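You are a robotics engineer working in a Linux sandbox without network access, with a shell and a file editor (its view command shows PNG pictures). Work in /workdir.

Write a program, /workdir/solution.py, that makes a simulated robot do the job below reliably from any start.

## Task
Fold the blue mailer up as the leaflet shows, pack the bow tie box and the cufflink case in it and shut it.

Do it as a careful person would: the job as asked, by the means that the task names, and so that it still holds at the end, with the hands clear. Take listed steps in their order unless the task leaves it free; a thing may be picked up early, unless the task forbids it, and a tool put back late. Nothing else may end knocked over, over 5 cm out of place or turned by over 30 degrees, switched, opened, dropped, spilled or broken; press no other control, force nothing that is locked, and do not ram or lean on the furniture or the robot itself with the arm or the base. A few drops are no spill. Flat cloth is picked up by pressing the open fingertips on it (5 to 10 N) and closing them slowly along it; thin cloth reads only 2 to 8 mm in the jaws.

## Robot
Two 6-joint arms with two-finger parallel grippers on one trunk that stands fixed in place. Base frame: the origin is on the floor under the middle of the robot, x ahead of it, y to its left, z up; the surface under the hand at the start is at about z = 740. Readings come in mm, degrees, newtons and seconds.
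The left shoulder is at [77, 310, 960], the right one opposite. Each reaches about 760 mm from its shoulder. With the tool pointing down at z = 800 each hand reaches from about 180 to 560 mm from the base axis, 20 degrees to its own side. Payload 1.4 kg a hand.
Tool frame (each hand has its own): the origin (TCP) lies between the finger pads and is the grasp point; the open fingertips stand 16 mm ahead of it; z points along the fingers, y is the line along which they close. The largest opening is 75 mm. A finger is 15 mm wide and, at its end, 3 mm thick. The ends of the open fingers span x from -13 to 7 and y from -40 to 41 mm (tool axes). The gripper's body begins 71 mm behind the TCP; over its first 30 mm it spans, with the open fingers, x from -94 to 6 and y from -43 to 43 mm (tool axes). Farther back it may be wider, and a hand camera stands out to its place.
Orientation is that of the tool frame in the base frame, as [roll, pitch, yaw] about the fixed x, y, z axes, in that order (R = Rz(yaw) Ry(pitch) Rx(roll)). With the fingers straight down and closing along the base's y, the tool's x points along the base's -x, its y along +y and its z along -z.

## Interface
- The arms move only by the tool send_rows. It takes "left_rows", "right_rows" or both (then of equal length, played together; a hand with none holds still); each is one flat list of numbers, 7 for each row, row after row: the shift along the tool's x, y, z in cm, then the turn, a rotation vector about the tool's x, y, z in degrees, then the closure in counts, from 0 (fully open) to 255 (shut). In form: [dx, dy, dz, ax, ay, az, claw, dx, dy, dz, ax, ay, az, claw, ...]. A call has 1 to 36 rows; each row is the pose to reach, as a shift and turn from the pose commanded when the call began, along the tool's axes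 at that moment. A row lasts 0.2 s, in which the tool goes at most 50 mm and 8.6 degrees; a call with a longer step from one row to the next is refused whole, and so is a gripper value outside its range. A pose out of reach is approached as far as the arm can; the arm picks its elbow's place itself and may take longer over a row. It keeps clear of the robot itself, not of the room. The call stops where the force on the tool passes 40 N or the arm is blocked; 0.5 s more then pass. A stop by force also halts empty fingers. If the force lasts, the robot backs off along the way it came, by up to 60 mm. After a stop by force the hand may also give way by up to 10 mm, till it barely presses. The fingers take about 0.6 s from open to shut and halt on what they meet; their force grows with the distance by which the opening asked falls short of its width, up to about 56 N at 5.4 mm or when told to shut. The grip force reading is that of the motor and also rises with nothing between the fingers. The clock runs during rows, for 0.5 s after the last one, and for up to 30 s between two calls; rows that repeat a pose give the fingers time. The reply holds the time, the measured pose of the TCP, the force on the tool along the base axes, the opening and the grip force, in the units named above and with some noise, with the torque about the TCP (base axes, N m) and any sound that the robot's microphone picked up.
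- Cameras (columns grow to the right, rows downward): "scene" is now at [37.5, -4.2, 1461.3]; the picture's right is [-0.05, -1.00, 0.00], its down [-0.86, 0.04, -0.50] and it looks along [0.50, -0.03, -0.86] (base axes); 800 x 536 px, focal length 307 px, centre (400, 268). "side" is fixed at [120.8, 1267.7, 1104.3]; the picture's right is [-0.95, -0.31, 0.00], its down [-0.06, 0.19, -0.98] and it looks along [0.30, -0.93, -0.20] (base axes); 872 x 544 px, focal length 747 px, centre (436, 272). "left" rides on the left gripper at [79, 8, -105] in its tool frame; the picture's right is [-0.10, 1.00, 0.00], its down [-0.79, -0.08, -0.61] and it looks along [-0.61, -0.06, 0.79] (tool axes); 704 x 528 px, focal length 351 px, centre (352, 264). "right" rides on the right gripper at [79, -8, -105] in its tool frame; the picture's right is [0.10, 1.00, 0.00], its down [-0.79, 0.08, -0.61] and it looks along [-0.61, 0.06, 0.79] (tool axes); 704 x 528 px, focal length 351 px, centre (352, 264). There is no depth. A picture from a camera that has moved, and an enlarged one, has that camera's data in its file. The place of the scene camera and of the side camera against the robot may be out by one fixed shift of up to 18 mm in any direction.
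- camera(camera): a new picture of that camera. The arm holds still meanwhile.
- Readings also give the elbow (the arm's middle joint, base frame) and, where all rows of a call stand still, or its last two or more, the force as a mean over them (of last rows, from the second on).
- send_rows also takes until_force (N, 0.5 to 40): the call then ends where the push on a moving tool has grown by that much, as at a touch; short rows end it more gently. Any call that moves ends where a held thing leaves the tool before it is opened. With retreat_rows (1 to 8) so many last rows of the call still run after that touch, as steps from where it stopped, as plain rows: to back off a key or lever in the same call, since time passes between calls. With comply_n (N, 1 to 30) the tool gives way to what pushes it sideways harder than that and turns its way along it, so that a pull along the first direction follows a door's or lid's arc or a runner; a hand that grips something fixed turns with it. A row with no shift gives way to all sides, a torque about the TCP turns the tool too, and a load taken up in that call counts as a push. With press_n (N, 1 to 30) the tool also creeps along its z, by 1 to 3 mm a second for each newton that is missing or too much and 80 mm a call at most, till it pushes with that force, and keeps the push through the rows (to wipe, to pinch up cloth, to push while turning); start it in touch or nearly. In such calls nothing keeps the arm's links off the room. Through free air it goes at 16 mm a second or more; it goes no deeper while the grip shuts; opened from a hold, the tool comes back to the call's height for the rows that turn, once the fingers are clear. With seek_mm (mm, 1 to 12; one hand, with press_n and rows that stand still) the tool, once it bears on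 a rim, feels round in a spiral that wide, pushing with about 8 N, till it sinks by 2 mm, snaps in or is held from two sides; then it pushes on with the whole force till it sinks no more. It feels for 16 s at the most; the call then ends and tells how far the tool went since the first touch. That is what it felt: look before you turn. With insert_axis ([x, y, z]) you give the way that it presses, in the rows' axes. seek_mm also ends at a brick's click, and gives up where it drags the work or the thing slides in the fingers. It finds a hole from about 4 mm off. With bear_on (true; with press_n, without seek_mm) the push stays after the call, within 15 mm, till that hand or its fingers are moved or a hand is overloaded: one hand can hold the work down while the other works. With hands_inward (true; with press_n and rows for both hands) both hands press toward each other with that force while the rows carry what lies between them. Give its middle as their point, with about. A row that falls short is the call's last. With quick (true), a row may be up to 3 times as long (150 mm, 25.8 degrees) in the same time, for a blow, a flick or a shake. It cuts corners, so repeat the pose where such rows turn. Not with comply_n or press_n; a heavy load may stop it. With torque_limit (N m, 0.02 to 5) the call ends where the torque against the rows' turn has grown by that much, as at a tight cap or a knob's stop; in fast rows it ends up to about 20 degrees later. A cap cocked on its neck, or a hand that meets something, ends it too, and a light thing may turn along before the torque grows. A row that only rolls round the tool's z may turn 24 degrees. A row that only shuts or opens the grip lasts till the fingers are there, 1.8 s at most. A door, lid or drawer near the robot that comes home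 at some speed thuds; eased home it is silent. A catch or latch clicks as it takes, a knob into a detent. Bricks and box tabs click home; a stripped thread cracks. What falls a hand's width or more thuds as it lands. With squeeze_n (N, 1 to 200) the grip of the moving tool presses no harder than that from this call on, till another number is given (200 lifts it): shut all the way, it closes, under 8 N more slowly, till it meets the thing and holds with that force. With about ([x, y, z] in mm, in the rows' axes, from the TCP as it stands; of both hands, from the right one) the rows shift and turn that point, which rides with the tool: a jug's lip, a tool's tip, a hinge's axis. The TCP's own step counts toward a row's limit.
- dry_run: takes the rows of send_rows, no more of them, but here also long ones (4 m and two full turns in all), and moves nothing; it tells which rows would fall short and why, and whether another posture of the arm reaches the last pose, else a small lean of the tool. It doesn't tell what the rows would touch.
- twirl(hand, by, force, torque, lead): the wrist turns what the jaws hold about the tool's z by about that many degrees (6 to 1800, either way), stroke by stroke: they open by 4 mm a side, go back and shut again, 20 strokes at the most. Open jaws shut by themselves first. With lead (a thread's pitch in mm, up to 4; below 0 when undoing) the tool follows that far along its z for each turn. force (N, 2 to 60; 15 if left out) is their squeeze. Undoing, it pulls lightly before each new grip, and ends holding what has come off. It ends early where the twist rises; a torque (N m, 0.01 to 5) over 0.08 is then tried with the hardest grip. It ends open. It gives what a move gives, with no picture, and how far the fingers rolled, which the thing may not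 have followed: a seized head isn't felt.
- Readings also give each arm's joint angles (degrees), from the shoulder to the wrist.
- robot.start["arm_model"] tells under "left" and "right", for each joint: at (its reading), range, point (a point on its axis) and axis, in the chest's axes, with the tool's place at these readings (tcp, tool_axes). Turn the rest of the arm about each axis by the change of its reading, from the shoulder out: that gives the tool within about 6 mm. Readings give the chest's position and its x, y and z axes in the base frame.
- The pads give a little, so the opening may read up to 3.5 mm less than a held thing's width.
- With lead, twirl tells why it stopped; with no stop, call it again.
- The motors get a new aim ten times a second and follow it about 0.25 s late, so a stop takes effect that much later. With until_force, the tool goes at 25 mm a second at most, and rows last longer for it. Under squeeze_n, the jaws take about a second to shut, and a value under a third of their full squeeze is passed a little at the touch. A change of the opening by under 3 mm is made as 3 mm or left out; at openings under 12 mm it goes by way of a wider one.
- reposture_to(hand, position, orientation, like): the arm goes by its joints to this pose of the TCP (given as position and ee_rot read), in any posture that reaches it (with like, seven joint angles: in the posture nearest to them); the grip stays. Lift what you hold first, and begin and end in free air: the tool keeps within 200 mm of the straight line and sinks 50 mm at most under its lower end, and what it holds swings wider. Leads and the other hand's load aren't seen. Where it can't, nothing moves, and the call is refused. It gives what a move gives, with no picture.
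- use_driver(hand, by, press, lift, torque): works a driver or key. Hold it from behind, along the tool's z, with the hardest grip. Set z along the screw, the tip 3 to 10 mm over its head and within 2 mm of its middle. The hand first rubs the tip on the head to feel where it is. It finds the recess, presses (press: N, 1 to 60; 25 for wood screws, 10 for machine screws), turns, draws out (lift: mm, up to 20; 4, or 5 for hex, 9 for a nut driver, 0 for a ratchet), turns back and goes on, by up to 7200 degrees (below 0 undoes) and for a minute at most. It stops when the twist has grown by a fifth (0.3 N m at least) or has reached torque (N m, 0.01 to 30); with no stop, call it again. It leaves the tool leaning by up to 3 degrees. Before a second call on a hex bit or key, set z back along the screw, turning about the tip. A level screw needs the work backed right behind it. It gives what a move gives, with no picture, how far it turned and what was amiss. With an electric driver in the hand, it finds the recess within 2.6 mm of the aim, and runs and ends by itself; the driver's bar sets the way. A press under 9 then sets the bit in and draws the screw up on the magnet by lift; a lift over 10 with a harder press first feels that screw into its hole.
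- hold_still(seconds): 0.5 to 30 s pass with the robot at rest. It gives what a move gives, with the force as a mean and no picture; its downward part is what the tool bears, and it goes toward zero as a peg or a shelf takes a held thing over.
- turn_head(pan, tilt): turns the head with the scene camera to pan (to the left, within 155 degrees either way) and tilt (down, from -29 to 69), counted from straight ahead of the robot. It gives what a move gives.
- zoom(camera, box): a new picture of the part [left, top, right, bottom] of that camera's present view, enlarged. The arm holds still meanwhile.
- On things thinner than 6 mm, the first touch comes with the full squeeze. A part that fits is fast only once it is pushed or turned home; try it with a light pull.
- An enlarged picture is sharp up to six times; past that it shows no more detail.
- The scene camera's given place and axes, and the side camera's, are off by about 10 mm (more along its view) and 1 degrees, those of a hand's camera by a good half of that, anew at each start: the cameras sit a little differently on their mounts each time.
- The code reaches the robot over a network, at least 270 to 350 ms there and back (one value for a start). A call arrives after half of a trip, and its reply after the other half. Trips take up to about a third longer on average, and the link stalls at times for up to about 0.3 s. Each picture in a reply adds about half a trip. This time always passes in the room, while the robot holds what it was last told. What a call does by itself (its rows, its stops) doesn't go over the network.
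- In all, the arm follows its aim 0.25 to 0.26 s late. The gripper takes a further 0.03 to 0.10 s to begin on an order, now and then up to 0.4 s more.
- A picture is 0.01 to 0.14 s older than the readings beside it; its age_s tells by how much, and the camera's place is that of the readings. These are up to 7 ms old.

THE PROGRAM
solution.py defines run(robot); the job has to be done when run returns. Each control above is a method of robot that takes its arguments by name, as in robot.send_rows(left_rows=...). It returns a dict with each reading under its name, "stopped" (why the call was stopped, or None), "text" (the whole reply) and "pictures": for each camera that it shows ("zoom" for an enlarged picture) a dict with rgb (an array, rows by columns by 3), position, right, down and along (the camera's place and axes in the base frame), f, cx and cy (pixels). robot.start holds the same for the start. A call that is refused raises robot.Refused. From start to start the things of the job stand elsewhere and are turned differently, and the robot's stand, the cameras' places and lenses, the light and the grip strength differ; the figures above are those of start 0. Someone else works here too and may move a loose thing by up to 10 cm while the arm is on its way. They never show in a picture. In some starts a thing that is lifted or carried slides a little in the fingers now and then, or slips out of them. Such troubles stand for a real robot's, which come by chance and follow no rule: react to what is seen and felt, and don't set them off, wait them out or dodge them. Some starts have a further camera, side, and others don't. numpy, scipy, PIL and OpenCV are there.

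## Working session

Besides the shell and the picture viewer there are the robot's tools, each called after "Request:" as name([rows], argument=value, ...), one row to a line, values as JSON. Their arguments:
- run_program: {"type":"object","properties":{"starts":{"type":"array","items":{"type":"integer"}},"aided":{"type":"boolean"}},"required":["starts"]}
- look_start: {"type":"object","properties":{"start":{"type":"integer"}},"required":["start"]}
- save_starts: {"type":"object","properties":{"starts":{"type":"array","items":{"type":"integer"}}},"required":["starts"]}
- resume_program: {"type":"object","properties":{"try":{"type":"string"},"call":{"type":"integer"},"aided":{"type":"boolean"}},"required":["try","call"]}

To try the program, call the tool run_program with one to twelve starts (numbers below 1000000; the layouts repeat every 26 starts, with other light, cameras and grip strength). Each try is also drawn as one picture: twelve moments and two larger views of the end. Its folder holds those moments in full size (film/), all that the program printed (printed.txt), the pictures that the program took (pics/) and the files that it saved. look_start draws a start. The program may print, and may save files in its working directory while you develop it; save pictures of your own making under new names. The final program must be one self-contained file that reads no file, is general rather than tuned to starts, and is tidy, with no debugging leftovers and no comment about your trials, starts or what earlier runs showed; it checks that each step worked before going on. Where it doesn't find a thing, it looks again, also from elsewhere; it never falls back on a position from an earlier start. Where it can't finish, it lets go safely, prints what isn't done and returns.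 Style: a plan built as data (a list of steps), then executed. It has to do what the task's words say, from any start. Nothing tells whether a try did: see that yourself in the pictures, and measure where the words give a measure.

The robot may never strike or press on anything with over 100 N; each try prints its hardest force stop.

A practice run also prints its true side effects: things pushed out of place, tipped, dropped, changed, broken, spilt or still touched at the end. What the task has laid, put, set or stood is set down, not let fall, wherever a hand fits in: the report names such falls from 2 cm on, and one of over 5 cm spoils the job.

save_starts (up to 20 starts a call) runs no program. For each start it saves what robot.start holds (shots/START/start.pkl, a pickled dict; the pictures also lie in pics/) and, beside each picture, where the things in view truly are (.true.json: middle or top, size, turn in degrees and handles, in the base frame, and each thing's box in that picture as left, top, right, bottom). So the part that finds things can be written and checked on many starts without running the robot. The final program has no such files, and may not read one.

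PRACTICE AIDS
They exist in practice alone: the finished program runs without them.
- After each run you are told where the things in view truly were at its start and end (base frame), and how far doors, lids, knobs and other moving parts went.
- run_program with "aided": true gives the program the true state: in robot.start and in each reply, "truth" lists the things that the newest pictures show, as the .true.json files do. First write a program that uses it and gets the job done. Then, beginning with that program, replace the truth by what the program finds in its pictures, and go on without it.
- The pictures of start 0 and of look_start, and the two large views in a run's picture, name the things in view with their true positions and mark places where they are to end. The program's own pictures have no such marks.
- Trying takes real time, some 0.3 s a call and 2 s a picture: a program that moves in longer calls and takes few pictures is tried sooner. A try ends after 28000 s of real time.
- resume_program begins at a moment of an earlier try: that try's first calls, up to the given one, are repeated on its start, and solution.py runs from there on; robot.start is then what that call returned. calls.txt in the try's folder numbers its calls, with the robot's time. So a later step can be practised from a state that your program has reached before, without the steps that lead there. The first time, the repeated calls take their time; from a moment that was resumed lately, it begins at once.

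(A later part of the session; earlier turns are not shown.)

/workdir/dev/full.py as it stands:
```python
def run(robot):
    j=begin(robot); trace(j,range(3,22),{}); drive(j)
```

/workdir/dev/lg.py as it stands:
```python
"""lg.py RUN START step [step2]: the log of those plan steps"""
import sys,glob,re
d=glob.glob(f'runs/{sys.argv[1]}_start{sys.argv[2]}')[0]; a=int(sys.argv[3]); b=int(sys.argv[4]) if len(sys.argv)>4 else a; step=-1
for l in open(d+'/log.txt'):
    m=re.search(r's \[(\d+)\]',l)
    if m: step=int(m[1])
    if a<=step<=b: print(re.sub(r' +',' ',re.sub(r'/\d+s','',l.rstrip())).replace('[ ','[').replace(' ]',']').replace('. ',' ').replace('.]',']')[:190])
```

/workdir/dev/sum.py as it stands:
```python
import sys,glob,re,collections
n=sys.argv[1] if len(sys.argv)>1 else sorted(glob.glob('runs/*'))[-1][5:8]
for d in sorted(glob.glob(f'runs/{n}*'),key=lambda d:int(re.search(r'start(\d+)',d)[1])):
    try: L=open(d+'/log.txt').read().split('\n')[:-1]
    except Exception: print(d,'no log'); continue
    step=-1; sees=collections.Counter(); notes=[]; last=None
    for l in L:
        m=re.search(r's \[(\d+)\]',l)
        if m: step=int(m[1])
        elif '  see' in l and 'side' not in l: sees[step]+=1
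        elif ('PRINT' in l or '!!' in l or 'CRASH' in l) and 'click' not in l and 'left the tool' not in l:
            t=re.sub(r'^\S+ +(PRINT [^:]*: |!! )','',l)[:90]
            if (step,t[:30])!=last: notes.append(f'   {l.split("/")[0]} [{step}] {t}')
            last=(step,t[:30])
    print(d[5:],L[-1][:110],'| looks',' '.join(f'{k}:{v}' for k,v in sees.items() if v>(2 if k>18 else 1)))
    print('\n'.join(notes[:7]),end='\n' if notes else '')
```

Request:
run_program(starts=[0,2,3,5,10,12], aided=true)

```text
start 0: the program ran to its end; ended at 544 s after 228 calls; force stops 0; side effects: none; picture: runs/052_start0/film.png
truly, at the start (base frame, mm): blue mailer middle [479.0, -92.0, 741.0], turned -23.0 degrees; bow tie box middle [473.0, 455.0, 749.0], turned -57.0 degrees; blue mailer inside top [481.0, -89.0, 743.0], turned -23.0 degrees; cufflink case middle [477.0, -418.0, 751.0], turned -136.0 degrees; blue mailer left front ear middle [332.0, -129.0, 741.0], turned to -0.0 degrees (shut 90.0, open 0.0); blue mailer front wall middle [443.0, -177.0, 741.0], turned to 0.0 degrees (shut 90.0, open 0.0); blue mailer left outer wall middle [358.0, -41.0, 741.0], turned to -0.0 degrees (shut 90.0, open 0.0); blue mailer left wall top middle [324.0, -26.0, 741.0], turned to -0.0 degrees (shut 90.0, open 0.0); blue mailer left inner wall middle [290.0, -12.0, 741.0], turned to -0.0 degrees (shut 90.0, open 0.0); blue mailer right front ear middle [555.0, -224.0, 741.0], turned to -0.0 degrees (shut 90.0, open 0.0); blue mailer left back ear middle [403.0, 39.0, 741.0], turned to 0.0 degrees (shut 90.0, open 0.0); blue mailer back wall middle [515.0, -7.0, 741.0], turned to -0.0 degrees (shut 90.0, open 0.0); blue mailer right outer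 wall middle [601.0, -144.0, 741.0], turned to -0.0 degrees (shut 90.0, open 0.0); blue mailer right wall top middle [635.0, -158.0, 741.0], turned to 0.0 degrees (shut 90.0, open 0.0); blue mailer right back ear middle [626.0, -56.0, 741.0], turned to 0.0 degrees (shut 90.0, open 0.0); blue mailer right inner wall middle [668.0, -173.0, 741.0], turned to 0.0 degrees (shut 90.0, open 0.0)
truly, at the end (base frame, mm): blue mailer middle [432.0, 1.0, 741.0], turned -89.0 degrees; bow tie box middle [473.0, 455.0, 749.0], turned -57.0 degrees; blue mailer inside top [436.0, 1.0, 743.0], turned -89.0 degrees; cufflink case middle [383.0, -464.0, 751.0], turned -90.0 degrees; blue mailer right inner wall middle [437.0, -204.0, 742.0], turned to -0.0 degrees (shut 90.0, open 0.0); blue mailer left wall top middle [428.0, 141.0, 797.0], turned to 42.4 degrees (shut 90.0, open 0.0); blue mailer right wall top middle [436.0, -168.0, 742.0], turned to -0.0 degrees (shut 90.0, open 0.0); blue mailer left inner wall middle [429.0, 111.0, 814.0], turned to 61.2 degrees (shut 90.0, open 0.0); blue mailer right front ear middle [396.0, -98.0, 778.0], turned to 83.4 degrees (shut 90.0, open 0.0); blue mailer right outer wall middle [435.0, -131.0, 742.0], turned to 0.4 degrees (shut 90.0, open 0.0); blue mailer left outer wall middle [429.0, 120.0, 768.0], turned to 50.6 degrees (shut 90.0, open 0.0); blue mailer left front ear middle [391.0, 97.0, 778.0], turned to 85.5 degrees (shut 90.0, open 0.0); blue mailer right lid wing middle [520.0, -109.0, 864.0], turned to 0.0 degrees (shut 90.0, open 0.0); blue mailer left lid wing middle [514.0, 115.0, 864.0], turned to 0.1 degrees (shut 90.0, open 0.0); blue mailer right back ear middle [475.0, -97.0, 778.0], turned to 80.8 degrees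 (shut 90.0, open 0.0); blue mailer left back ear middle [469.0, 101.0, 778.0], turned to 80.4 degrees (shut 90.0, open 0.0)
truly, parts that move: blue mailer left front ear turns from 90 (shut) to 0 (open) degrees: -0 at the start, -5.2 to 145.5 on the way, 85.5 at the end; blue mailer front wall turns from 90 (shut) to 0 (open) degrees: 0 at the start, 0 to 138.4 on the way, 80.3 at the end; blue mailer left outer wall turns from 90 (shut) to 0 (open) degrees: -0 at the start, -0.1 to 90.4 on the way, 50.6 at the end; blue mailer left wall top turns from 90 (shut) to 0 (open) degrees: -0 at the start, -0 to 80.6 on the way, 42.4 at the end; blue mailer left inner wall turns from 90 (shut) to 0 (open) degrees: -0 at the start, -0 to 109.5 on the way, 61.2 at the end; blue mailer right front ear turns from 90 (shut) to 0 (open) degrees: -0 at the start, -5.2 to 144.7 on the way, 83.4 at the end; blue mailer left back ear turns from 90 (shut) to 0 (open) degrees: 0 at the start, -26.4 to 137.3 on the way, 80.4 at the end; blue mailer back wall turns from 90 (shut) to 0 (open) degrees: -0 at the start, -0 to 146 on the way, 78.4 at the end

start 2: the program ran to its end; ended at 283 s after 141 calls; force stops 0; side effects: none; picture: runs/052_start2/film.png
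truly, at the start (base frame, mm): blue mailer middle [474.0, 107.0, 741.0], turned -57.0 degrees; bow tie box middle [426.0, 407.0, 749.0], turned -28.0 degrees; blue mailer inside top [477.0, 109.0, 743.0], turned -57.0 degrees; cufflink case middle [355.0, -130.0, 751.0], turned -104.0 degrees; blue mailer left inner wall middle [362.0, 279.0, 741.0], turned to 0.0 degrees (shut 90.0, open 0.0); blue mailer left wall top middle [382.0, 249.0, 741.0], turned to 0.0 degrees (shut 90.0, open 0.0); blue mailer left front ear middle [331.0, 159.0, 741.0], turned to -0.0 degrees (shut 90.0, open 0.0); blue mailer left outer wall middle [402.0, 218.0, 741.0], turned to -0.0 degrees (shut 90.0, open 0.0); blue mailer left back ear middle [484.0, 258.0, 741.0], turned to 0.0 degrees (shut 90.0, open 0.0); blue mailer front wall middle [396.0, 57.0, 741.0], turned to 0.0 degrees (shut 90.0, open 0.0); blue mailer left lid wing middle [567.0, 301.0, 741.0], turned to 0.0 degrees (shut 90.0, open 0.0); blue mailer back wall middle [552.0, 158.0, 741.0], turned to -0.0 degrees (shut 90.0, open 0.0); blue mailer lid middle [628.0, 207.0, 741.0], turned to -0.0 degrees (shut 90.0, open 0.0); blue mailer right front ear middle [463.0, -44.0, 741.0], turned to -0.0 degrees (shut 90.0, open 0.0)
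truly, at the end (base frame, mm): blue mailer middle [387.0, -113.0, 741.0], turned -5.0 degrees; bow tie box middle [368.0, 448.0, 749.0], turned -89.0 degrees; blue mailer inside top [387.0, -109.0, 743.0], turned -5.0 degrees; cufflink case middle [388.0, -481.0, 751.0], turned -89.0 degrees; blue mailer left front ear middle [258.0, -192.0, 749.0], turned to 0.1 degrees (shut 90.0, open 0.0); blue mailer front wall middle [379.0, -204.0, 749.0], turned to 13.2 degrees (shut 90.0, open 0.0); blue mailer right front ear middle [500.0, -213.0, 749.0], turned to 0.0 degrees (shut 90.0, open 0.0); blue mailer left outer wall middle [256.0, -101.0, 741.0], turned to -0.4 degrees (shut 90.0, open 0.0); blue mailer left wall top middle [219.0, -98.0, 741.0], turned to 0.0 degrees (shut 90.0, open 0.0); blue mailer left inner wall middle [183.0, -95.0, 741.0], turned to -0.0 degrees (shut 90.0, open 0.0); blue mailer left lid wing middle [282.0, -34.0, 866.0], turned to 0.2 degrees (shut 90.0, open 0.0); blue mailer tuck flap middle [393.0, -46.0, 952.0], turned to 16.8 degrees (shut 90.0, open 0.0); blue mailer lid middle [393.0, -44.0, 866.0], turned to -0.1 degrees (shut 90.0, open 0.0); blue mailer left back ear middle [273.0, -36.0, 773.0], turned to -11.4 degrees (shut 90.0, open 0.0); blue mailer back wall middle [392.0, -51.0, 775.0], turned to 85.4 degrees (shut 90.0, open 0.0); blue mailer right outer wall middle [519.0, -124.0, 742.0], turned to 0.0 degrees (shut 90.0, open 0.0)
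truly, parts that move: blue mailer left inner wall turns from 90 (shut) to 0 (open) degrees: 0 at the start, 0 to 0 on the way, -0 at the end; blue mailer left wall top turns from 90 (shut) to 0 (open) degrees: 0 at the start, 0 to 0 on the way, 0 at the end; blue mailer left front ear turns from 90 (shut) to 0 (open) degrees: -0 at the start, -0 to 0.1 on the way, 0.1 at the end; blue mailer left outer wall turns from 90 (shut) to 0 (open) degrees: -0 at the start, -0.4 to -0 on the way, -0.4 at the end; blue mailer left back ear turns from 90 (shut) to 0 (open) degrees: 0 at the start, -25.4 to 0 on the way, -11.4 at the end; blue mailer front wall turns from 90 (shut) to 0 (open) degrees: 0 at the start, 0 to 41.3 on the way, 13.2 at the end; blue mailer left lid wing turns from 90 (shut) to 0 (open) degrees: 0 at the start, 0 to 0.2 on the way, 0.2 at the end; blue mailer back wall turns from 90 (shut) to 0 (open) degrees: -0 at the start, -0.1 to 145.6 on the way, 85.4 at the end

start 3: the program ran to its end; ended at 552 s after 240 calls; force stops 0; side effects: none; picture: runs/052_start3/film.png
truly, at the start (base frame, mm): blue mailer middle [467.0, 150.0, 741.0], turned -163.0 degrees; bow tie box middle [541.0, 377.0, 749.0], turned -59.0 degrees; blue mailer inside top [468.0, 146.0, 743.0], turned -163.0 degrees; cufflink case middle [519.0, -406.0, 751.0], turned -173.0 degrees; blue mailer front wall middle [440.0, 238.0, 741.0], turned to 0.0 degrees (shut 90.0, open 0.0); blue mailer right front ear middle [324.0, 202.0, 741.0], turned to -0.0 degrees (shut 90.0, open 0.0); blue mailer right lid wing middle [413.0, -58.0, 741.0], turned to 0.0 degrees (shut 90.0, open 0.0)
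truly, at the end (base frame, mm): blue mailer middle [419.0, -16.0, 741.0], turned -85.0 degrees; bow tie box middle [375.0, 455.0, 749.0], turned 90.0 degrees; blue mailer inside top [423.0, -15.0, 743.0], turned -85.0 degrees; cufflink case middle [386.0, -475.0, 751.0], turned -89.0 degrees; blue mailer right inner wall middle [437.0, -220.0, 742.0], turned to 0.0 degrees (shut 90.0, open 0.0); blue mailer right wall top middle [434.0, -184.0, 742.0], turned to 0.0 degrees (shut 90.0, open 0.0); blue mailer left wall top middle [406.0, 125.0, 797.0], turned to 38.5 degrees (shut 90.0, open 0.0); blue mailer right front ear middle [386.0, -117.0, 779.0], turned to 83.1 degrees (shut 90.0, open 0.0); blue mailer left inner wall middle [409.0, 97.0, 817.0], turned to 60.3 degrees (shut 90.0, open 0.0); blue mailer right outer wall middle [431.0, -147.0, 742.0], turned to 0.3 degrees (shut 90.0, open 0.0); blue mailer left outer wall middle [408.0, 104.0, 767.0], turned to 50.3 degrees (shut 90.0, open 0.0); blue mailer left front ear middle [368.0, 77.0, 779.0], turned to 85.1 degrees (shut 90.0, open 0.0); blue mailer left lid wing middle [494.0, 103.0, 863.0], turned to 0.1 degrees (shut 90.0, open 0.0); blue mailer right lid wing middle [514.0, -120.0, 863.0], turned to 0.1 degrees (shut 90.0, open 0.0); blue mailer right back ear middle [468.0, -112.0, 778.0], turned to 78.8 degrees (shut 90.0, open 0.0); blue mailer left back ear middle [450.0, 87.0, 778.0], turned to 79.7 degrees (shut 90.0, open 0.0)
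truly, parts that move: blue mailer front wall turns from 90 (shut) to 0 (open) degrees: 0 at the start, 0 to 137.8 on the way, 74.8 at the end; blue mailer right front ear turns from 90 (shut) to 0 (open) degrees: -0 at the start, -4.4 to 148.4 on the way, 83.1 at the end; blue mailer right lid wing turns from 90 (shut) to 0 (open) degrees: 0 at the start, 0 to 0.1 on the way, 0.1 at the end; blue mailer left front ear turns from 90 (shut) to 0 (open) degrees: -0 at the start, -4.4 to 144.9 on the way, 85.1 at the end; blue mailer right outer wall turns from 90 (shut) to 0 (open) degrees: -0 at the start, -0.3 to 4.2 on the way, 0.3 at the end; blue mailer right wall top turns from 90 (shut) to 0 (open) degrees: -0 at the start, -0.1 to -0 on the way, 0 at the end; blue mailer right inner wall turns from 90 (shut) to 0 (open) degrees: -0 at the start, -0.1 to -0 on the way, 0 at the end; blue mailer left outer wall turns from 90 (shut) to 0 (open) degrees: -0 at the start, -0.3 to 90.4 on the way, 50.3 at the end

start 5: the program ran to its end; ended at 696 s after 349 calls; force stops 2, the hardest at 40 N; side effects: none; picture: runs/052_start5/film.png
truly, at the start (base frame, mm): blue mailer middle [369.0, -16.0, 741.0], turned -108.0 degrees; bow tie box middle [599.0, 265.0, 749.0], turned -139.0 degrees; blue mailer inside top [373.0, -18.0, 743.0], turned -108.0 degrees; cufflink case middle [318.0, -315.0, 751.0], turned -94.0 degrees; blue mailer right outer wall middle [329.0, -142.0, 741.0], turned to -0.0 degrees (shut 90.0, open 0.0); blue mailer right wall top middle [318.0, -177.0, 741.0], turned to 0.0 degrees (shut 90.0, open 0.0); blue mailer right inner wall middle [307.0, -212.0, 741.0], turned to 0.0 degrees (shut 90.0, open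 0.0); blue mailer right front ear middle [245.0, -104.0, 741.0], turned to -0.0 degrees (shut 90.0, open 0.0); blue mailer right back ear middle [419.0, -160.0, 741.0], turned to 0.0 degrees (shut 90.0, open 0.0); blue mailer front wall middle [281.0, 12.0, 741.0], turned to 0.0 degrees (shut 90.0, open 0.0); blue mailer back wall middle [457.0, -45.0, 741.0], turned to -0.0 degrees (shut 90.0, open 0.0); blue mailer right lid wing middle [510.0, -179.0, 741.0], turned to 0.0 degrees (shut 90.0, open 0.0); blue mailer lid middle [544.0, -73.0, 741.0], turned to -0.0 degrees (shut 90.0, open 0.0); blue mailer left front ear middle [320.0, 127.0, 741.0], turned to -0.0 degrees (shut 90.0, open 0.0); blue mailer left outer wall middle [410.0, 109.0, 741.0], turned to -0.0 degrees (shut 90.0, open 0.0); blue mailer left inner wall middle [432.0, 179.0, 741.0], turned to 0.0 degrees (shut 90.0, open 0.0)
truly, at the end (base frame, mm): blue mailer middle [405.0, -16.0, 741.0], turned -91.0 degrees; bow tie box middle [343.0, 449.0, 749.0], turned 120.0 degrees; blue mailer inside top [409.0, -16.0, 743.0], turned -91.0 degrees; cufflink case middle [354.0, -484.0, 751.0], turned -119.0 degrees; blue mailer right lid wing middle [466.0, -129.0, 866.0], turned to 0.1 degrees (shut 90.0, open 0.0); blue mailer right wall top middle [404.0, -111.0, 809.0], turned to 87.1 degrees (shut 90.0, open 0.0); blue mailer left wall top middle [406.0, 79.0, 809.0], turned to 85.9 degrees (shut 90.0, open 0.0); blue mailer left front ear middle [373.0, 79.0, 774.0], turned to 89.5 degrees (shut 90.0, open 0.0); blue mailer right front ear middle [371.0, -111.0, 774.0], turned to 89.5 degrees (shut 90.0, open 0.0); blue mailer left lid wing middle [468.0, 95.0, 866.0], turned to 0.0 degrees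 (shut 90.0, open 0.0); blue mailer right outer wall middle [404.0, -115.0, 775.0], turned to 89.6 degrees (shut 90.0, open 0.0); blue mailer left outer wall middle [406.0, 82.0, 775.0], turned to 89.6 degrees (shut 90.0, open 0.0); blue mailer right inner wall middle [404.0, -107.0, 776.0], turned to 92.3 degrees (shut 90.0, open 0.0); blue mailer left inner wall middle [406.0, 75.0, 776.0], turned to 93.5 degrees (shut 90.0, open 0.0); blue mailer right back ear middle [438.0, -111.0, 774.0], turned to 89.5 degrees (shut 90.0, open 0.0); blue mailer left back ear middle [439.0, 79.0, 774.0], turned to 89.5 degrees (shut 90.0, open 0.0)
truly, parts that move: blue mailer right outer wall turns from 90 (shut) to 0 (open) degrees: -0 at the start, -0 to 90.4 on the way, 89.6 at the end; blue mailer right wall top turns from 90 (shut) to 0 (open) degrees: 0 at the start, -0.1 to 99 on the way, 87.1 at the end; blue mailer right inner wall turns from 90 (shut) to 0 (open) degrees: 0 at the start, 0 to 106.9 on the way, 92.3 at the end; blue mailer right front ear turns from 90 (shut) to 0 (open) degrees: -0 at the start, -6 to 148.8 on the way, 89.5 at the end; blue mailer right back ear turns from 90 (shut) to 0 (open) degrees: 0 at the start, -48.2 to 138.4 on the way, 89.5 at the end; blue mailer front wall turns from 90 (shut) to 0 (open) degrees: 0 at the start, 0 to 138.9 on the way, 89.1 at the end; blue mailer back wall turns from 90 (shut) to 0 (open) degrees: -0 at the start, -0 to 152.1 on the way, 89.1 at the end; blue mailer right lid wing turns from 90 (shut) to 0 (open) degrees: 0 at the start, 0 to 0.1 on the way, 0.1 at the end

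start 10: the program ran to its end; ended at 192 s after 131 calls; force stops 0; side effects: none; picture: runs/052_start10/film.png
truly, at the start (base frame, mm): blue mailer middle [552.0, 69.0, 741.0], turned 31.0 degrees; bow tie box middle [589.0, 399.0, 749.0], turned 170.0 degrees; blue mailer inside top [550.0, 73.0, 743.0], turned 31.0 degrees; cufflink case middle [520.0, -401.0, 751.0], turned 176.0 degrees; blue mailer left lid wing middle [361.0, 168.0, 741.0], turned to 0.0 degrees (shut 90.0, open 0.0); blue mailer left back ear middle [401.0, 84.0, 741.0], turned to 0.0 degrees (shut 90.0, open 0.0); blue mailer lid middle [457.0, 226.0, 741.0], turned to -0.0 degrees (shut 90.0, open 0.0); blue mailer back wall middle [504.0, 148.0, 741.0], turned to -0.0 degrees (shut 90.0, open 0.0); blue mailer tuck flap middle [411.0, 300.0, 741.0], turned to -0.0 degrees (shut 90.0, open 0.0); blue mailer left outer wall middle [440.0, 0.0, 741.0], turned to -0.0 degrees (shut 90.0, open 0.0); blue mailer left wall top middle [408.0, -19.0, 741.0], turned to -0.0 degrees (shut 90.0, open 0.0); blue mailer left inner wall middle [377.0, -38.0, 741.0], turned to -0.0 degrees (shut 90.0, open 0.0); blue mailer right lid wing middle [552.0, 284.0, 741.0], turned to 0.0 degrees (shut 90.0, open 0.0); blue mailer right back ear middle [608.0, 210.0, 741.0], turned to 0.0 degrees (shut 90.0, open 0.0); blue mailer left front ear middle [496.0, -72.0, 741.0], turned to -0.0 degrees (shut 90.0, open 0.0); blue mailer front wall middle [600.0, -9.0, 741.0], turned to 0.0 degrees (shut 90.0, open 0.0)
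truly, at the end (base frame, mm): blue mailer middle [552.0, 69.0, 741.0], turned 31.0 degrees; bow tie box middle [421.0, 492.0, 749.0], turned 121.0 degrees; blue mailer inside top [550.0, 73.0, 743.0], turned 31.0 degrees; cufflink case middle [435.0, -446.0, 751.0], turned -89.0 degrees; blue mailer tuck flap middle [411.0, 300.0, 741.0], turned to -0.0 degrees (shut 90.0, open 0.0); blue mailer lid middle [457.0, 226.0, 741.0], turned to -0.0 degrees (shut 90.0, open 0.0); blue mailer left lid wing middle [361.0, 168.0, 741.0], turned to 0.0 degrees (shut 90.0, open 0.0); blue mailer right lid wing middle [552.0, 284.0, 741.0], turned to 0.0 degrees (shut 90.0, open 0.0); blue mailer back wall middle [504.0, 148.0, 741.0], turned to -0.0 degrees (shut 90.0, open 0.0); blue mailer left inner wall middle [377.0, -38.0, 741.0], turned to -0.0 degrees (shut 90.0, open 0.0); blue mailer left back ear middle [401.0, 84.0, 741.0], turned to 0.0 degrees (shut 90.0, open 0.0); blue mailer left front ear middle [496.0, -72.0, 741.0], turned to -0.0 degrees (shut 90.0, open 0.0); blue mailer left wall top middle [408.0, -19.0, 741.0], turned to -0.0 degrees (shut 90.0, open 0.0); blue mailer right back ear middle [608.0, 210.0, 741.0], turned to 0.0 degrees (shut 90.0, open 0.0); blue mailer left outer wall middle [440.0, 0.0, 741.0], turned to -0.0 degrees (shut 90.0, open 0.0)
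truly, parts that move: blue mailer left lid wing turns from 90 (shut) to 0 (open) degrees: 0 at the start, 0 to 0 on the way, 0 at the end; blue mailer left back ear turns from 90 (shut) to 0 (open) degrees: 0 at the start, 0 to 0 on the way, 0 at the end; blue mailer lid turns from 90 (shut) to 0 (open) degrees: -0 at the start, -0 to -0 on the way, -0 at the end; blue mailer back wall turns from 90 (shut) to 0 (open) degrees: -0 at the start, -0 to -0 on the way, -0 at the end; blue mailer tuck flap turns from 90 (shut) to 0 (open) degrees: -0 at the start, -0 to -0 on the way, -0 at the end; blue mailer left outer wall turns from 90 (shut) to 0 (open) degrees: -0 at the start, -0 to -0 on the way, -0 at the end; blue mailer left wall top turns from 90 (shut) to 0 (open) degrees: -0 at the start, -0 to -0 on the way, -0 at the end; blue mailer left inner wall turns from 90 (shut) to 0 (open) degrees: -0 at the start, -0 to -0 on the way, -0 at the end

start 12: the program ran to its end; ended at 205 s after 110 calls; force stops 0; side effects: none; picture: runs/052_start12/film.png
truly, at the start (base frame, mm): blue mailer middle [329.0, 11.0, 741.0], turned -82.0 degrees; bow tie box middle [335.0, 408.0, 749.0], turned -90.0 degrees; blue mailer inside top [333.0, 12.0, 743.0], turned -82.0 degrees; cufflink case middle [321.0, -333.0, 751.0], turned -99.0 degrees; blue mailer right outer wall middle [347.0, -119.0, 741.0], turned to -0.0 degrees (shut 90.0, open 0.0); blue mailer right wall top middle [352.0, -156.0, 741.0], turned to 0.0 degrees (shut 90.0, open 0.0); blue mailer right front ear middle [255.0, -121.0, 741.0], turned to -0.0 degrees (shut 90.0, open 0.0); blue mailer right inner wall middle [357.0, -192.0, 741.0], turned to 0.0 degrees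 (shut 90.0, open 0.0); blue mailer right back ear middle [436.0, -96.0, 741.0], turned to 0.0 degrees (shut 90.0, open 0.0); blue mailer front wall middle [237.0, -1.0, 741.0], turned to 0.0 degrees (shut 90.0, open 0.0); blue mailer back wall middle [420.0, 24.0, 741.0], turned to -0.0 degrees (shut 90.0, open 0.0); blue mailer left outer wall middle [310.0, 142.0, 741.0], turned to -0.0 degrees (shut 90.0, open 0.0); blue mailer left wall top middle [305.0, 179.0, 741.0], turned to 0.0 degrees (shut 90.0, open 0.0); blue mailer left inner wall middle [300.0, 215.0, 741.0], turned to 0.0 degrees (shut 90.0, open 0.0); blue mailer left front ear middle [222.0, 119.0, 741.0], turned to -0.0 degrees (shut 90.0, open 0.0); blue mailer left back ear middle [402.0, 144.0, 741.0], turned to 0.0 degrees (shut 90.0, open 0.0)
truly, at the end (base frame, mm): blue mailer middle [337.0, -70.0, 742.0], turned -80.0 degrees; bow tie box middle [353.0, 453.0, 749.0], turned 91.0 degrees; blue mailer inside top [341.0, -69.0, 743.0], turned -80.0 degrees; cufflink case middle [366.0, -476.0, 751.0], turned -89.0 degrees; blue mailer right inner wall middle [372.0, -272.0, 742.0], turned to -0.0 degrees (shut 90.0, open 0.0); blue mailer right wall top middle [366.0, -236.0, 742.0], turned to 0.1 degrees (shut 90.0, open 0.0); blue mailer right front ear middle [268.0, -205.0, 742.0], turned to 0.0 degrees (shut 90.0, open 0.0); blue mailer right outer wall middle [360.0, -200.0, 741.0], turned to -0.0 degrees (shut 90.0, open 0.0); blue mailer left inner wall middle [303.0, 133.0, 742.0], turned to 0.0 degrees (shut 90.0, open 0.0); blue mailer right back ear middle [448.0, -174.0, 742.0], turned to 0.0 degrees (shut 90.0, open 0.0); blue mailer left wall top middle [309.0, 97.0,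 742.0], turned to 0.1 degrees (shut 90.0, open 0.0); blue mailer left outer wall middle [315.0, 60.0, 741.0], turned to -0.0 degrees (shut 90.0, open 0.0); blue mailer front wall middle [247.0, -85.0, 742.0], turned to 0.0 degrees (shut 90.0, open 0.0); blue mailer left back ear middle [407.0, 65.0, 742.0], turned to 0.0 degrees (shut 90.0, open 0.0); blue mailer left front ear middle [227.0, 35.0, 742.0], turned to 0.0 degrees (shut 90.0, open 0.0); blue mailer right lid wing middle [537.0, -149.0, 742.0], turned to 0.0 degrees (shut 90.0, open 0.0)
truly, parts that move: blue mailer right outer wall turns from 90 (shut) to 0 (open) degrees: -0 at the start, -0 to -0 on the way, -0 at the end; blue mailer right wall top turns from 90 (shut) to 0 (open) degrees: 0 at the start, 0 to 0.1 on the way, 0.1 at the end; blue mailer right front ear turns from 90 (shut) to 0 (open) degrees: -0 at the start, -0 to -0 on the way, 0 at the end; blue mailer right inner wall turns from 90 (shut) to 0 (open) degrees: 0 at the start, 0 to 0 on the way, -0 at the end; blue mailer right back ear turns from 90 (shut) to 0 (open) degrees: 0 at the start, 0 to 0 on the way, 0 at the end; blue mailer front wall turns from 90 (shut) to 0 (open) degrees: 0 at the start, 0 to 0 on the way, 0 at the end; blue mailer back wall turns from 90 (shut) to 0 (open) degrees: -0 at the start, -0 to -0 on the way, -0 at the end; blue mailer left outer wall turns from 90 (shut) to 0 (open) degrees: -0 at the start, -0 to -0 on the way, -0 at the end
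```

```bash
cd /workdir; python3 dev/sum.py
```

```text
052_start0 228/543s FAILED 13 | looks 5:5 10:2 13:4
   186 [13] the mailer is no longer as it was seen
052_start2 141/283s FAILED 8 | looks 5:4
   111 [8] the mailer is not in view
052_start3 240/552s FAILED 13 | looks 10:2 13:4
   56 [3] the bow tie box is not in view
   115 [9] left hand out of reach, approached as far as the arm can: row 7 (row 7: the arm would meet
   115 [9] a move was stopped: out of reach
   116 [9] left hand out of reach, approached as far as the arm can: row 1 (row 1: the arm would meet
   198 [13] the mailer is no longer as it was seen
052_start5 349/696s FAILED 17 | looks 4:2 5:4 6:2 9:4 10:2 15:2
   140 [9] stopped in row 4 (left hand): the force on the tool passed its limit at 40 N (the readings
   140 [9] a move was stopped: stopped in row 4 (left hand): the force on the tool passed its limit a
   238 [15] stopped in row 4 (right hand): the force on the tool passed its limit at 40 N (the reading
   238 [15] a move was stopped: stopped in row 4 (right hand): the force on the tool passed its limit 
   271 [17] the bow tie box is no longer where it was
   287 [17] the bow tie box is not in view
052_start10 131/191s FAILED 5 | looks 5:8
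   67 [5] the blank cannot be reached with both hands
052_start12 110/205s FAILED 5 | looks 5:8
   81 [5] left hand out of reach, approached as far as the arm can: row 10 (row 10: the arm would me
   81 [5] a move was stopped: out of reach
   82 [5] left hand out of reach, approached as far as the arm can: row 3 (row 3: the arm would meet
```

```bash
cd /workdir && for s in 0 2 5 12; do echo == $s; python3 dev/lg.py 052 $s 5 | cut -c1-170 | head -24; done; python3 dev/lg.py 052 10 0 2
```

```text
== 0
53 [5] lay the blank out between the hands
56  r[-46.1 -68.5 54.1] F[1 1 -3] w0.0 l[-150.3 150.9 50.9] F[3 -0 -2] w0.0 M[427 -88 742] y-14 t0
58 see 0.99 [422.7 -93.8 -13.6] err [-4.3 -5.8 0.4] t0 B=0/?
61  r[-8.1 -53 54.4] F[-2 -1 -2] w0.0 l[-69.8 183.1 52.3] F[0 0 -4] w0.0 M[415 -89 742] y-10 t0
63 see 0.94 [410.9 -95.5 -10.1] err [-4.1 -6.5 -0.1] t0 B=0/?
66  r[0.6 -48.8 54.5] F[-1 -0 -2] w0.0 l[-45.4 190 52.8] F[-0 -0 -1] w0.0 M[412 -91 742] y-9 t0
68 see 0.92 [408.3 -97.2 -8.7] err [-3.7 -6.2 0.3] t0 B=0/?
71  r[2.3 -47.5 54.7] F[1 -1 -3] w0.0 l[-37.9 193.5 53.9] F[-0 0 -2] w0.0 M[411 -92 742] y-8 t0
73 see 0.91 [406.7 -97.9 -7.5] err [-4.3 -5.9 0.5] t0 B=0/?
76  r[4.1 -47.3 55] F[-1 -1 -2] w0.0 l[-32.5 194.4 54.2] F[2 -0 -1] w0.0 M[410 -92 742] y-7 t0
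78 see 0.92 [406.3 -98.2 -7] err [-3.7 -6.2 0] t0 B=0/?
== 2
67 [5] lay the blank out between the hands
70  r[247.8 -273 55.2] F[-0 0 -3] w0.0 l[-26.7 -159.6 51.5] F[-1 0 -2] w0.0 M[371 -77 742] y-44 t0
72 see 0.91 [401.9 -59.1 -45.6] err [30.9 17.9 -1.6] t0 B=-0/?
75  r[77 -42.3 55] F[0 -0 -2] w0.0 l[-110.2 115 53] F[-0 -0 -2] w0.0 M[386 -104 742] y-13 t0
77 see 0.89 [416.5 -86.3 -14.6] err [30.5 17.7 -1.6] t0 B=-1/?
80  r[19.6 -53.6 54.1] F[0 0 -2] w0.0 l[-50.7 180.7 51.2] F[1 0 -3] w0.0 M[388 -112 742] y-8 t0
82 see 0.88 [418.3 -94.4 -8.8] err [30.3 17.6 -0.8] t0 B=-1/?
85  r[9.7 -49.6 54.9] F[0 -0 -2] w0.0 l[-33.8 193.4 51.3] F[2 -0 -3] w0.0 M[389 -115 742] y-5 t0
87 see 0.88 [418.7 -97.3 -6.1] err [29.7 17.7 -1.1] t0 B=-1/?
== 5
84 [5] lay the blank out between the hands
87  r[65.2 -39.8 54.9] F[-0 1 -3] w0.0 l[-229.4 -49.6 55.6] F[-0 -0 -3] w0.0 M[359 64 742] y-140 t0
89 see 0.88 [381.3 80.4 -140.3] err [22.3 16.4 -0.3] t0 B=-0/?
92  r[105 145.7 54.5] F[0 0 -3] w0.0 l[-60.9 -30.5 54.6] F[-0 -1 -3] w0.0 M[367 76 742] y-163 t0
94 see 0.88 [390 92 -163.6] err [23 16 -0.6] t0 B=-0/?
97  r[45.7 187.7 54] F[-1 0 -3] w0.0 l[-29.3 -45.6 54.7] F[-0 0 -2] w0.0 M[373 81 742] y-171 t0
99 see 0.87 [395.5 97.2 -171.8] err [22.5 16.2 -0.8] t0 B=-0/?
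102  r[22.5 198.8 52.7] F[-1 0 -2] w0.0 l[-13.2 -44.1 54.6] F[3 -2 -1] w0.0 M[375 83 742] y-173 t0
104 see 0.88 [397.6 99 -173.3] err [22.6 16 -0.3] t0 B=-1/?
== 12
63 [5] lay the blank out between the hands
66  r[216.8 2.3 55.5] F[1 3 -2] w0.0 l[-59.1 -1.4 55.5] F[-0 1 -2] w0.0 M[340 -51 742] y-80 t0
68 see 0.96 [352.4 -40.4 -80.9] err [12.4 10.6 -0.9] t0 B=0/?
71  r[156.2 -1.6 54.4] F[-0 -1 -3] w0.0 l[-122.1 -5 55.8] F[1 2 -4] w0.0 M[340 -63 742] y-80 t0
73 see 0.95 [352.5 -52.6 -80.4] err [12.5 10.4 -0.4] t0 B=-0/?
76  r[144.4 2.8 54.4] F[-1 -0 -3] w0.0 l[-131.2 -1.7 55.9] F[2 1 -2] w0.0 M[340 -65 742] y-80 t0
78 see 0.95 [352.3 -54.8 -80.4] err [12.3 10.2 -0.4] t0 B=0/?
81 !! left hand out of reach, approached as far as the arm can: row 10 (row 10: the arm would meet the robot's body; short by 3.0 mm and 0.0 degrees)
81 PRINT lay the blank out between the hands: a move was stopped: out of reach
82 !! left hand out of reach, approached as far as the arm can: row 3 (row 3: the arm would meet the robot's body; short by 8.0 mm and 0.0 degrees)
83  l[-155.5 -18.1 71.8] F[-0 -1 -4] w0.0 M[339 -65 742] y-79 t0
84  r[166.7 -34.4 101.3] F[1 0 -1] w0.0 M[335 -70 741] y-81 t0
85  l[-460 11.8 172.2] F[2 -3 -3] w0.0 M[335 -70 741] y-81 t0
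87  r[333.7 -130.3 169.4] F[-0 -1 -4] w0.0 M[335 -70 741] y-81 t0
90 see 0.95 [347.4 -59.8 -81.3] err [12.4 10.2 -0.3] t0 B=0/?
93  r[135.2 5.1 54.8] F[0 -0 -2] w0.0 l[-140.4 5.2 55] F[-0 0 -2] w0.0 M[337 -70 742] y-80 t0
95 see 0.96 [349.6 -59.3 -81] err [12.6 10.7 -1] t0 B=0/?
98  r[136.7 1.8 54.6] F[0 -1 -3] w0.0 l[-138.9 3.6 55.8] F[-1 -1 -2] w0.0 M[337 -70 741] y-80 t0
100 see 0.95 [349.7 -59.4 -81] err [12.7 10.6 -1] t0 B=0/?
103  r[135.4 2.9 55.9] F[0 -1 -3] w0.0 l[-139.2 3.7 58.1] F[-0 0 -2] w0.0 M[337 -70 742] y-80 t0
105 see 0.95 [349.9 -59.2 -81] err [12.9 10.8 -1] t0 B=0/?
108  r[137 4.7 55.5] F[1 -0 -2] w0.0 l[-139.4 3.7 56.3] F[-0 -0 -2] w0.0 M[337 -70 742] y-80 t0
110 see 0.95 [350 -59 -80.9] err [13 11 -0.9] t0 B=-0/?
110 FAILED 5
0 [0] find the flat mailer
7 see 0.98 [542.4 44.2 30.8] err [-9.6 -24.8 -0.2] t0 B=0/-0
7 [1] check the left arm against its camera
21 see 0.98 [542.4 44.2 30.8] err [-9.6 -24.8 -0.2] t0 B=-0/-0
21 [2] check the right arm against its camera
35 see 0.98 [542.4 44.2 30.8] err [-9.6 -24.8 -0.2] t0 B=-0/-0
```

```bash
cd /workdir && wc -l src/* && ls dev runs | head -120
```

```text
  221 src/1_geom.py
  470 src/2_vision.py
  245 src/3_motion.py
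  452 src/4_moves.py
  429 src/5_job.py
 1817 total
dev:
clear.py
dbg.py
e1.py
e2.py
ed.py
fake.py
full.py
hid.py
hid2.py
lg.py
lib0.py
m.py
mk.py
mk.sh
montage.py
rect.py
show.sh
sum.py
v.py
vt.py
vv.py
x.py

runs:
003_start4
004_start20
005_start22
006_start22
007_start22
008_start22
009_start22
010_start22
011_start22
012_start1
013_start1
014_start1
014_start22
014_start4
015_start1
015_start4
016_start4
017_start1
017_start4
018_start4
019_start4
020_start4
021_start4
022_start4
023_start4
024_start4
025_start4
026_start4
027_start4
028_start4
029_start4
030_start4
031_start4
032_start4
033_start4
034_start4
035_start4
036_start4
037_start4
038_start4
039_start4
040_start4
041_start4
042_start4
043_start4
044_start4
045_start4
046_start4
047_start4
048_start4
049_start4
050_start4
051_start4
052_start0
052_start10
052_start12
052_start2
052_start3
052_start5
```

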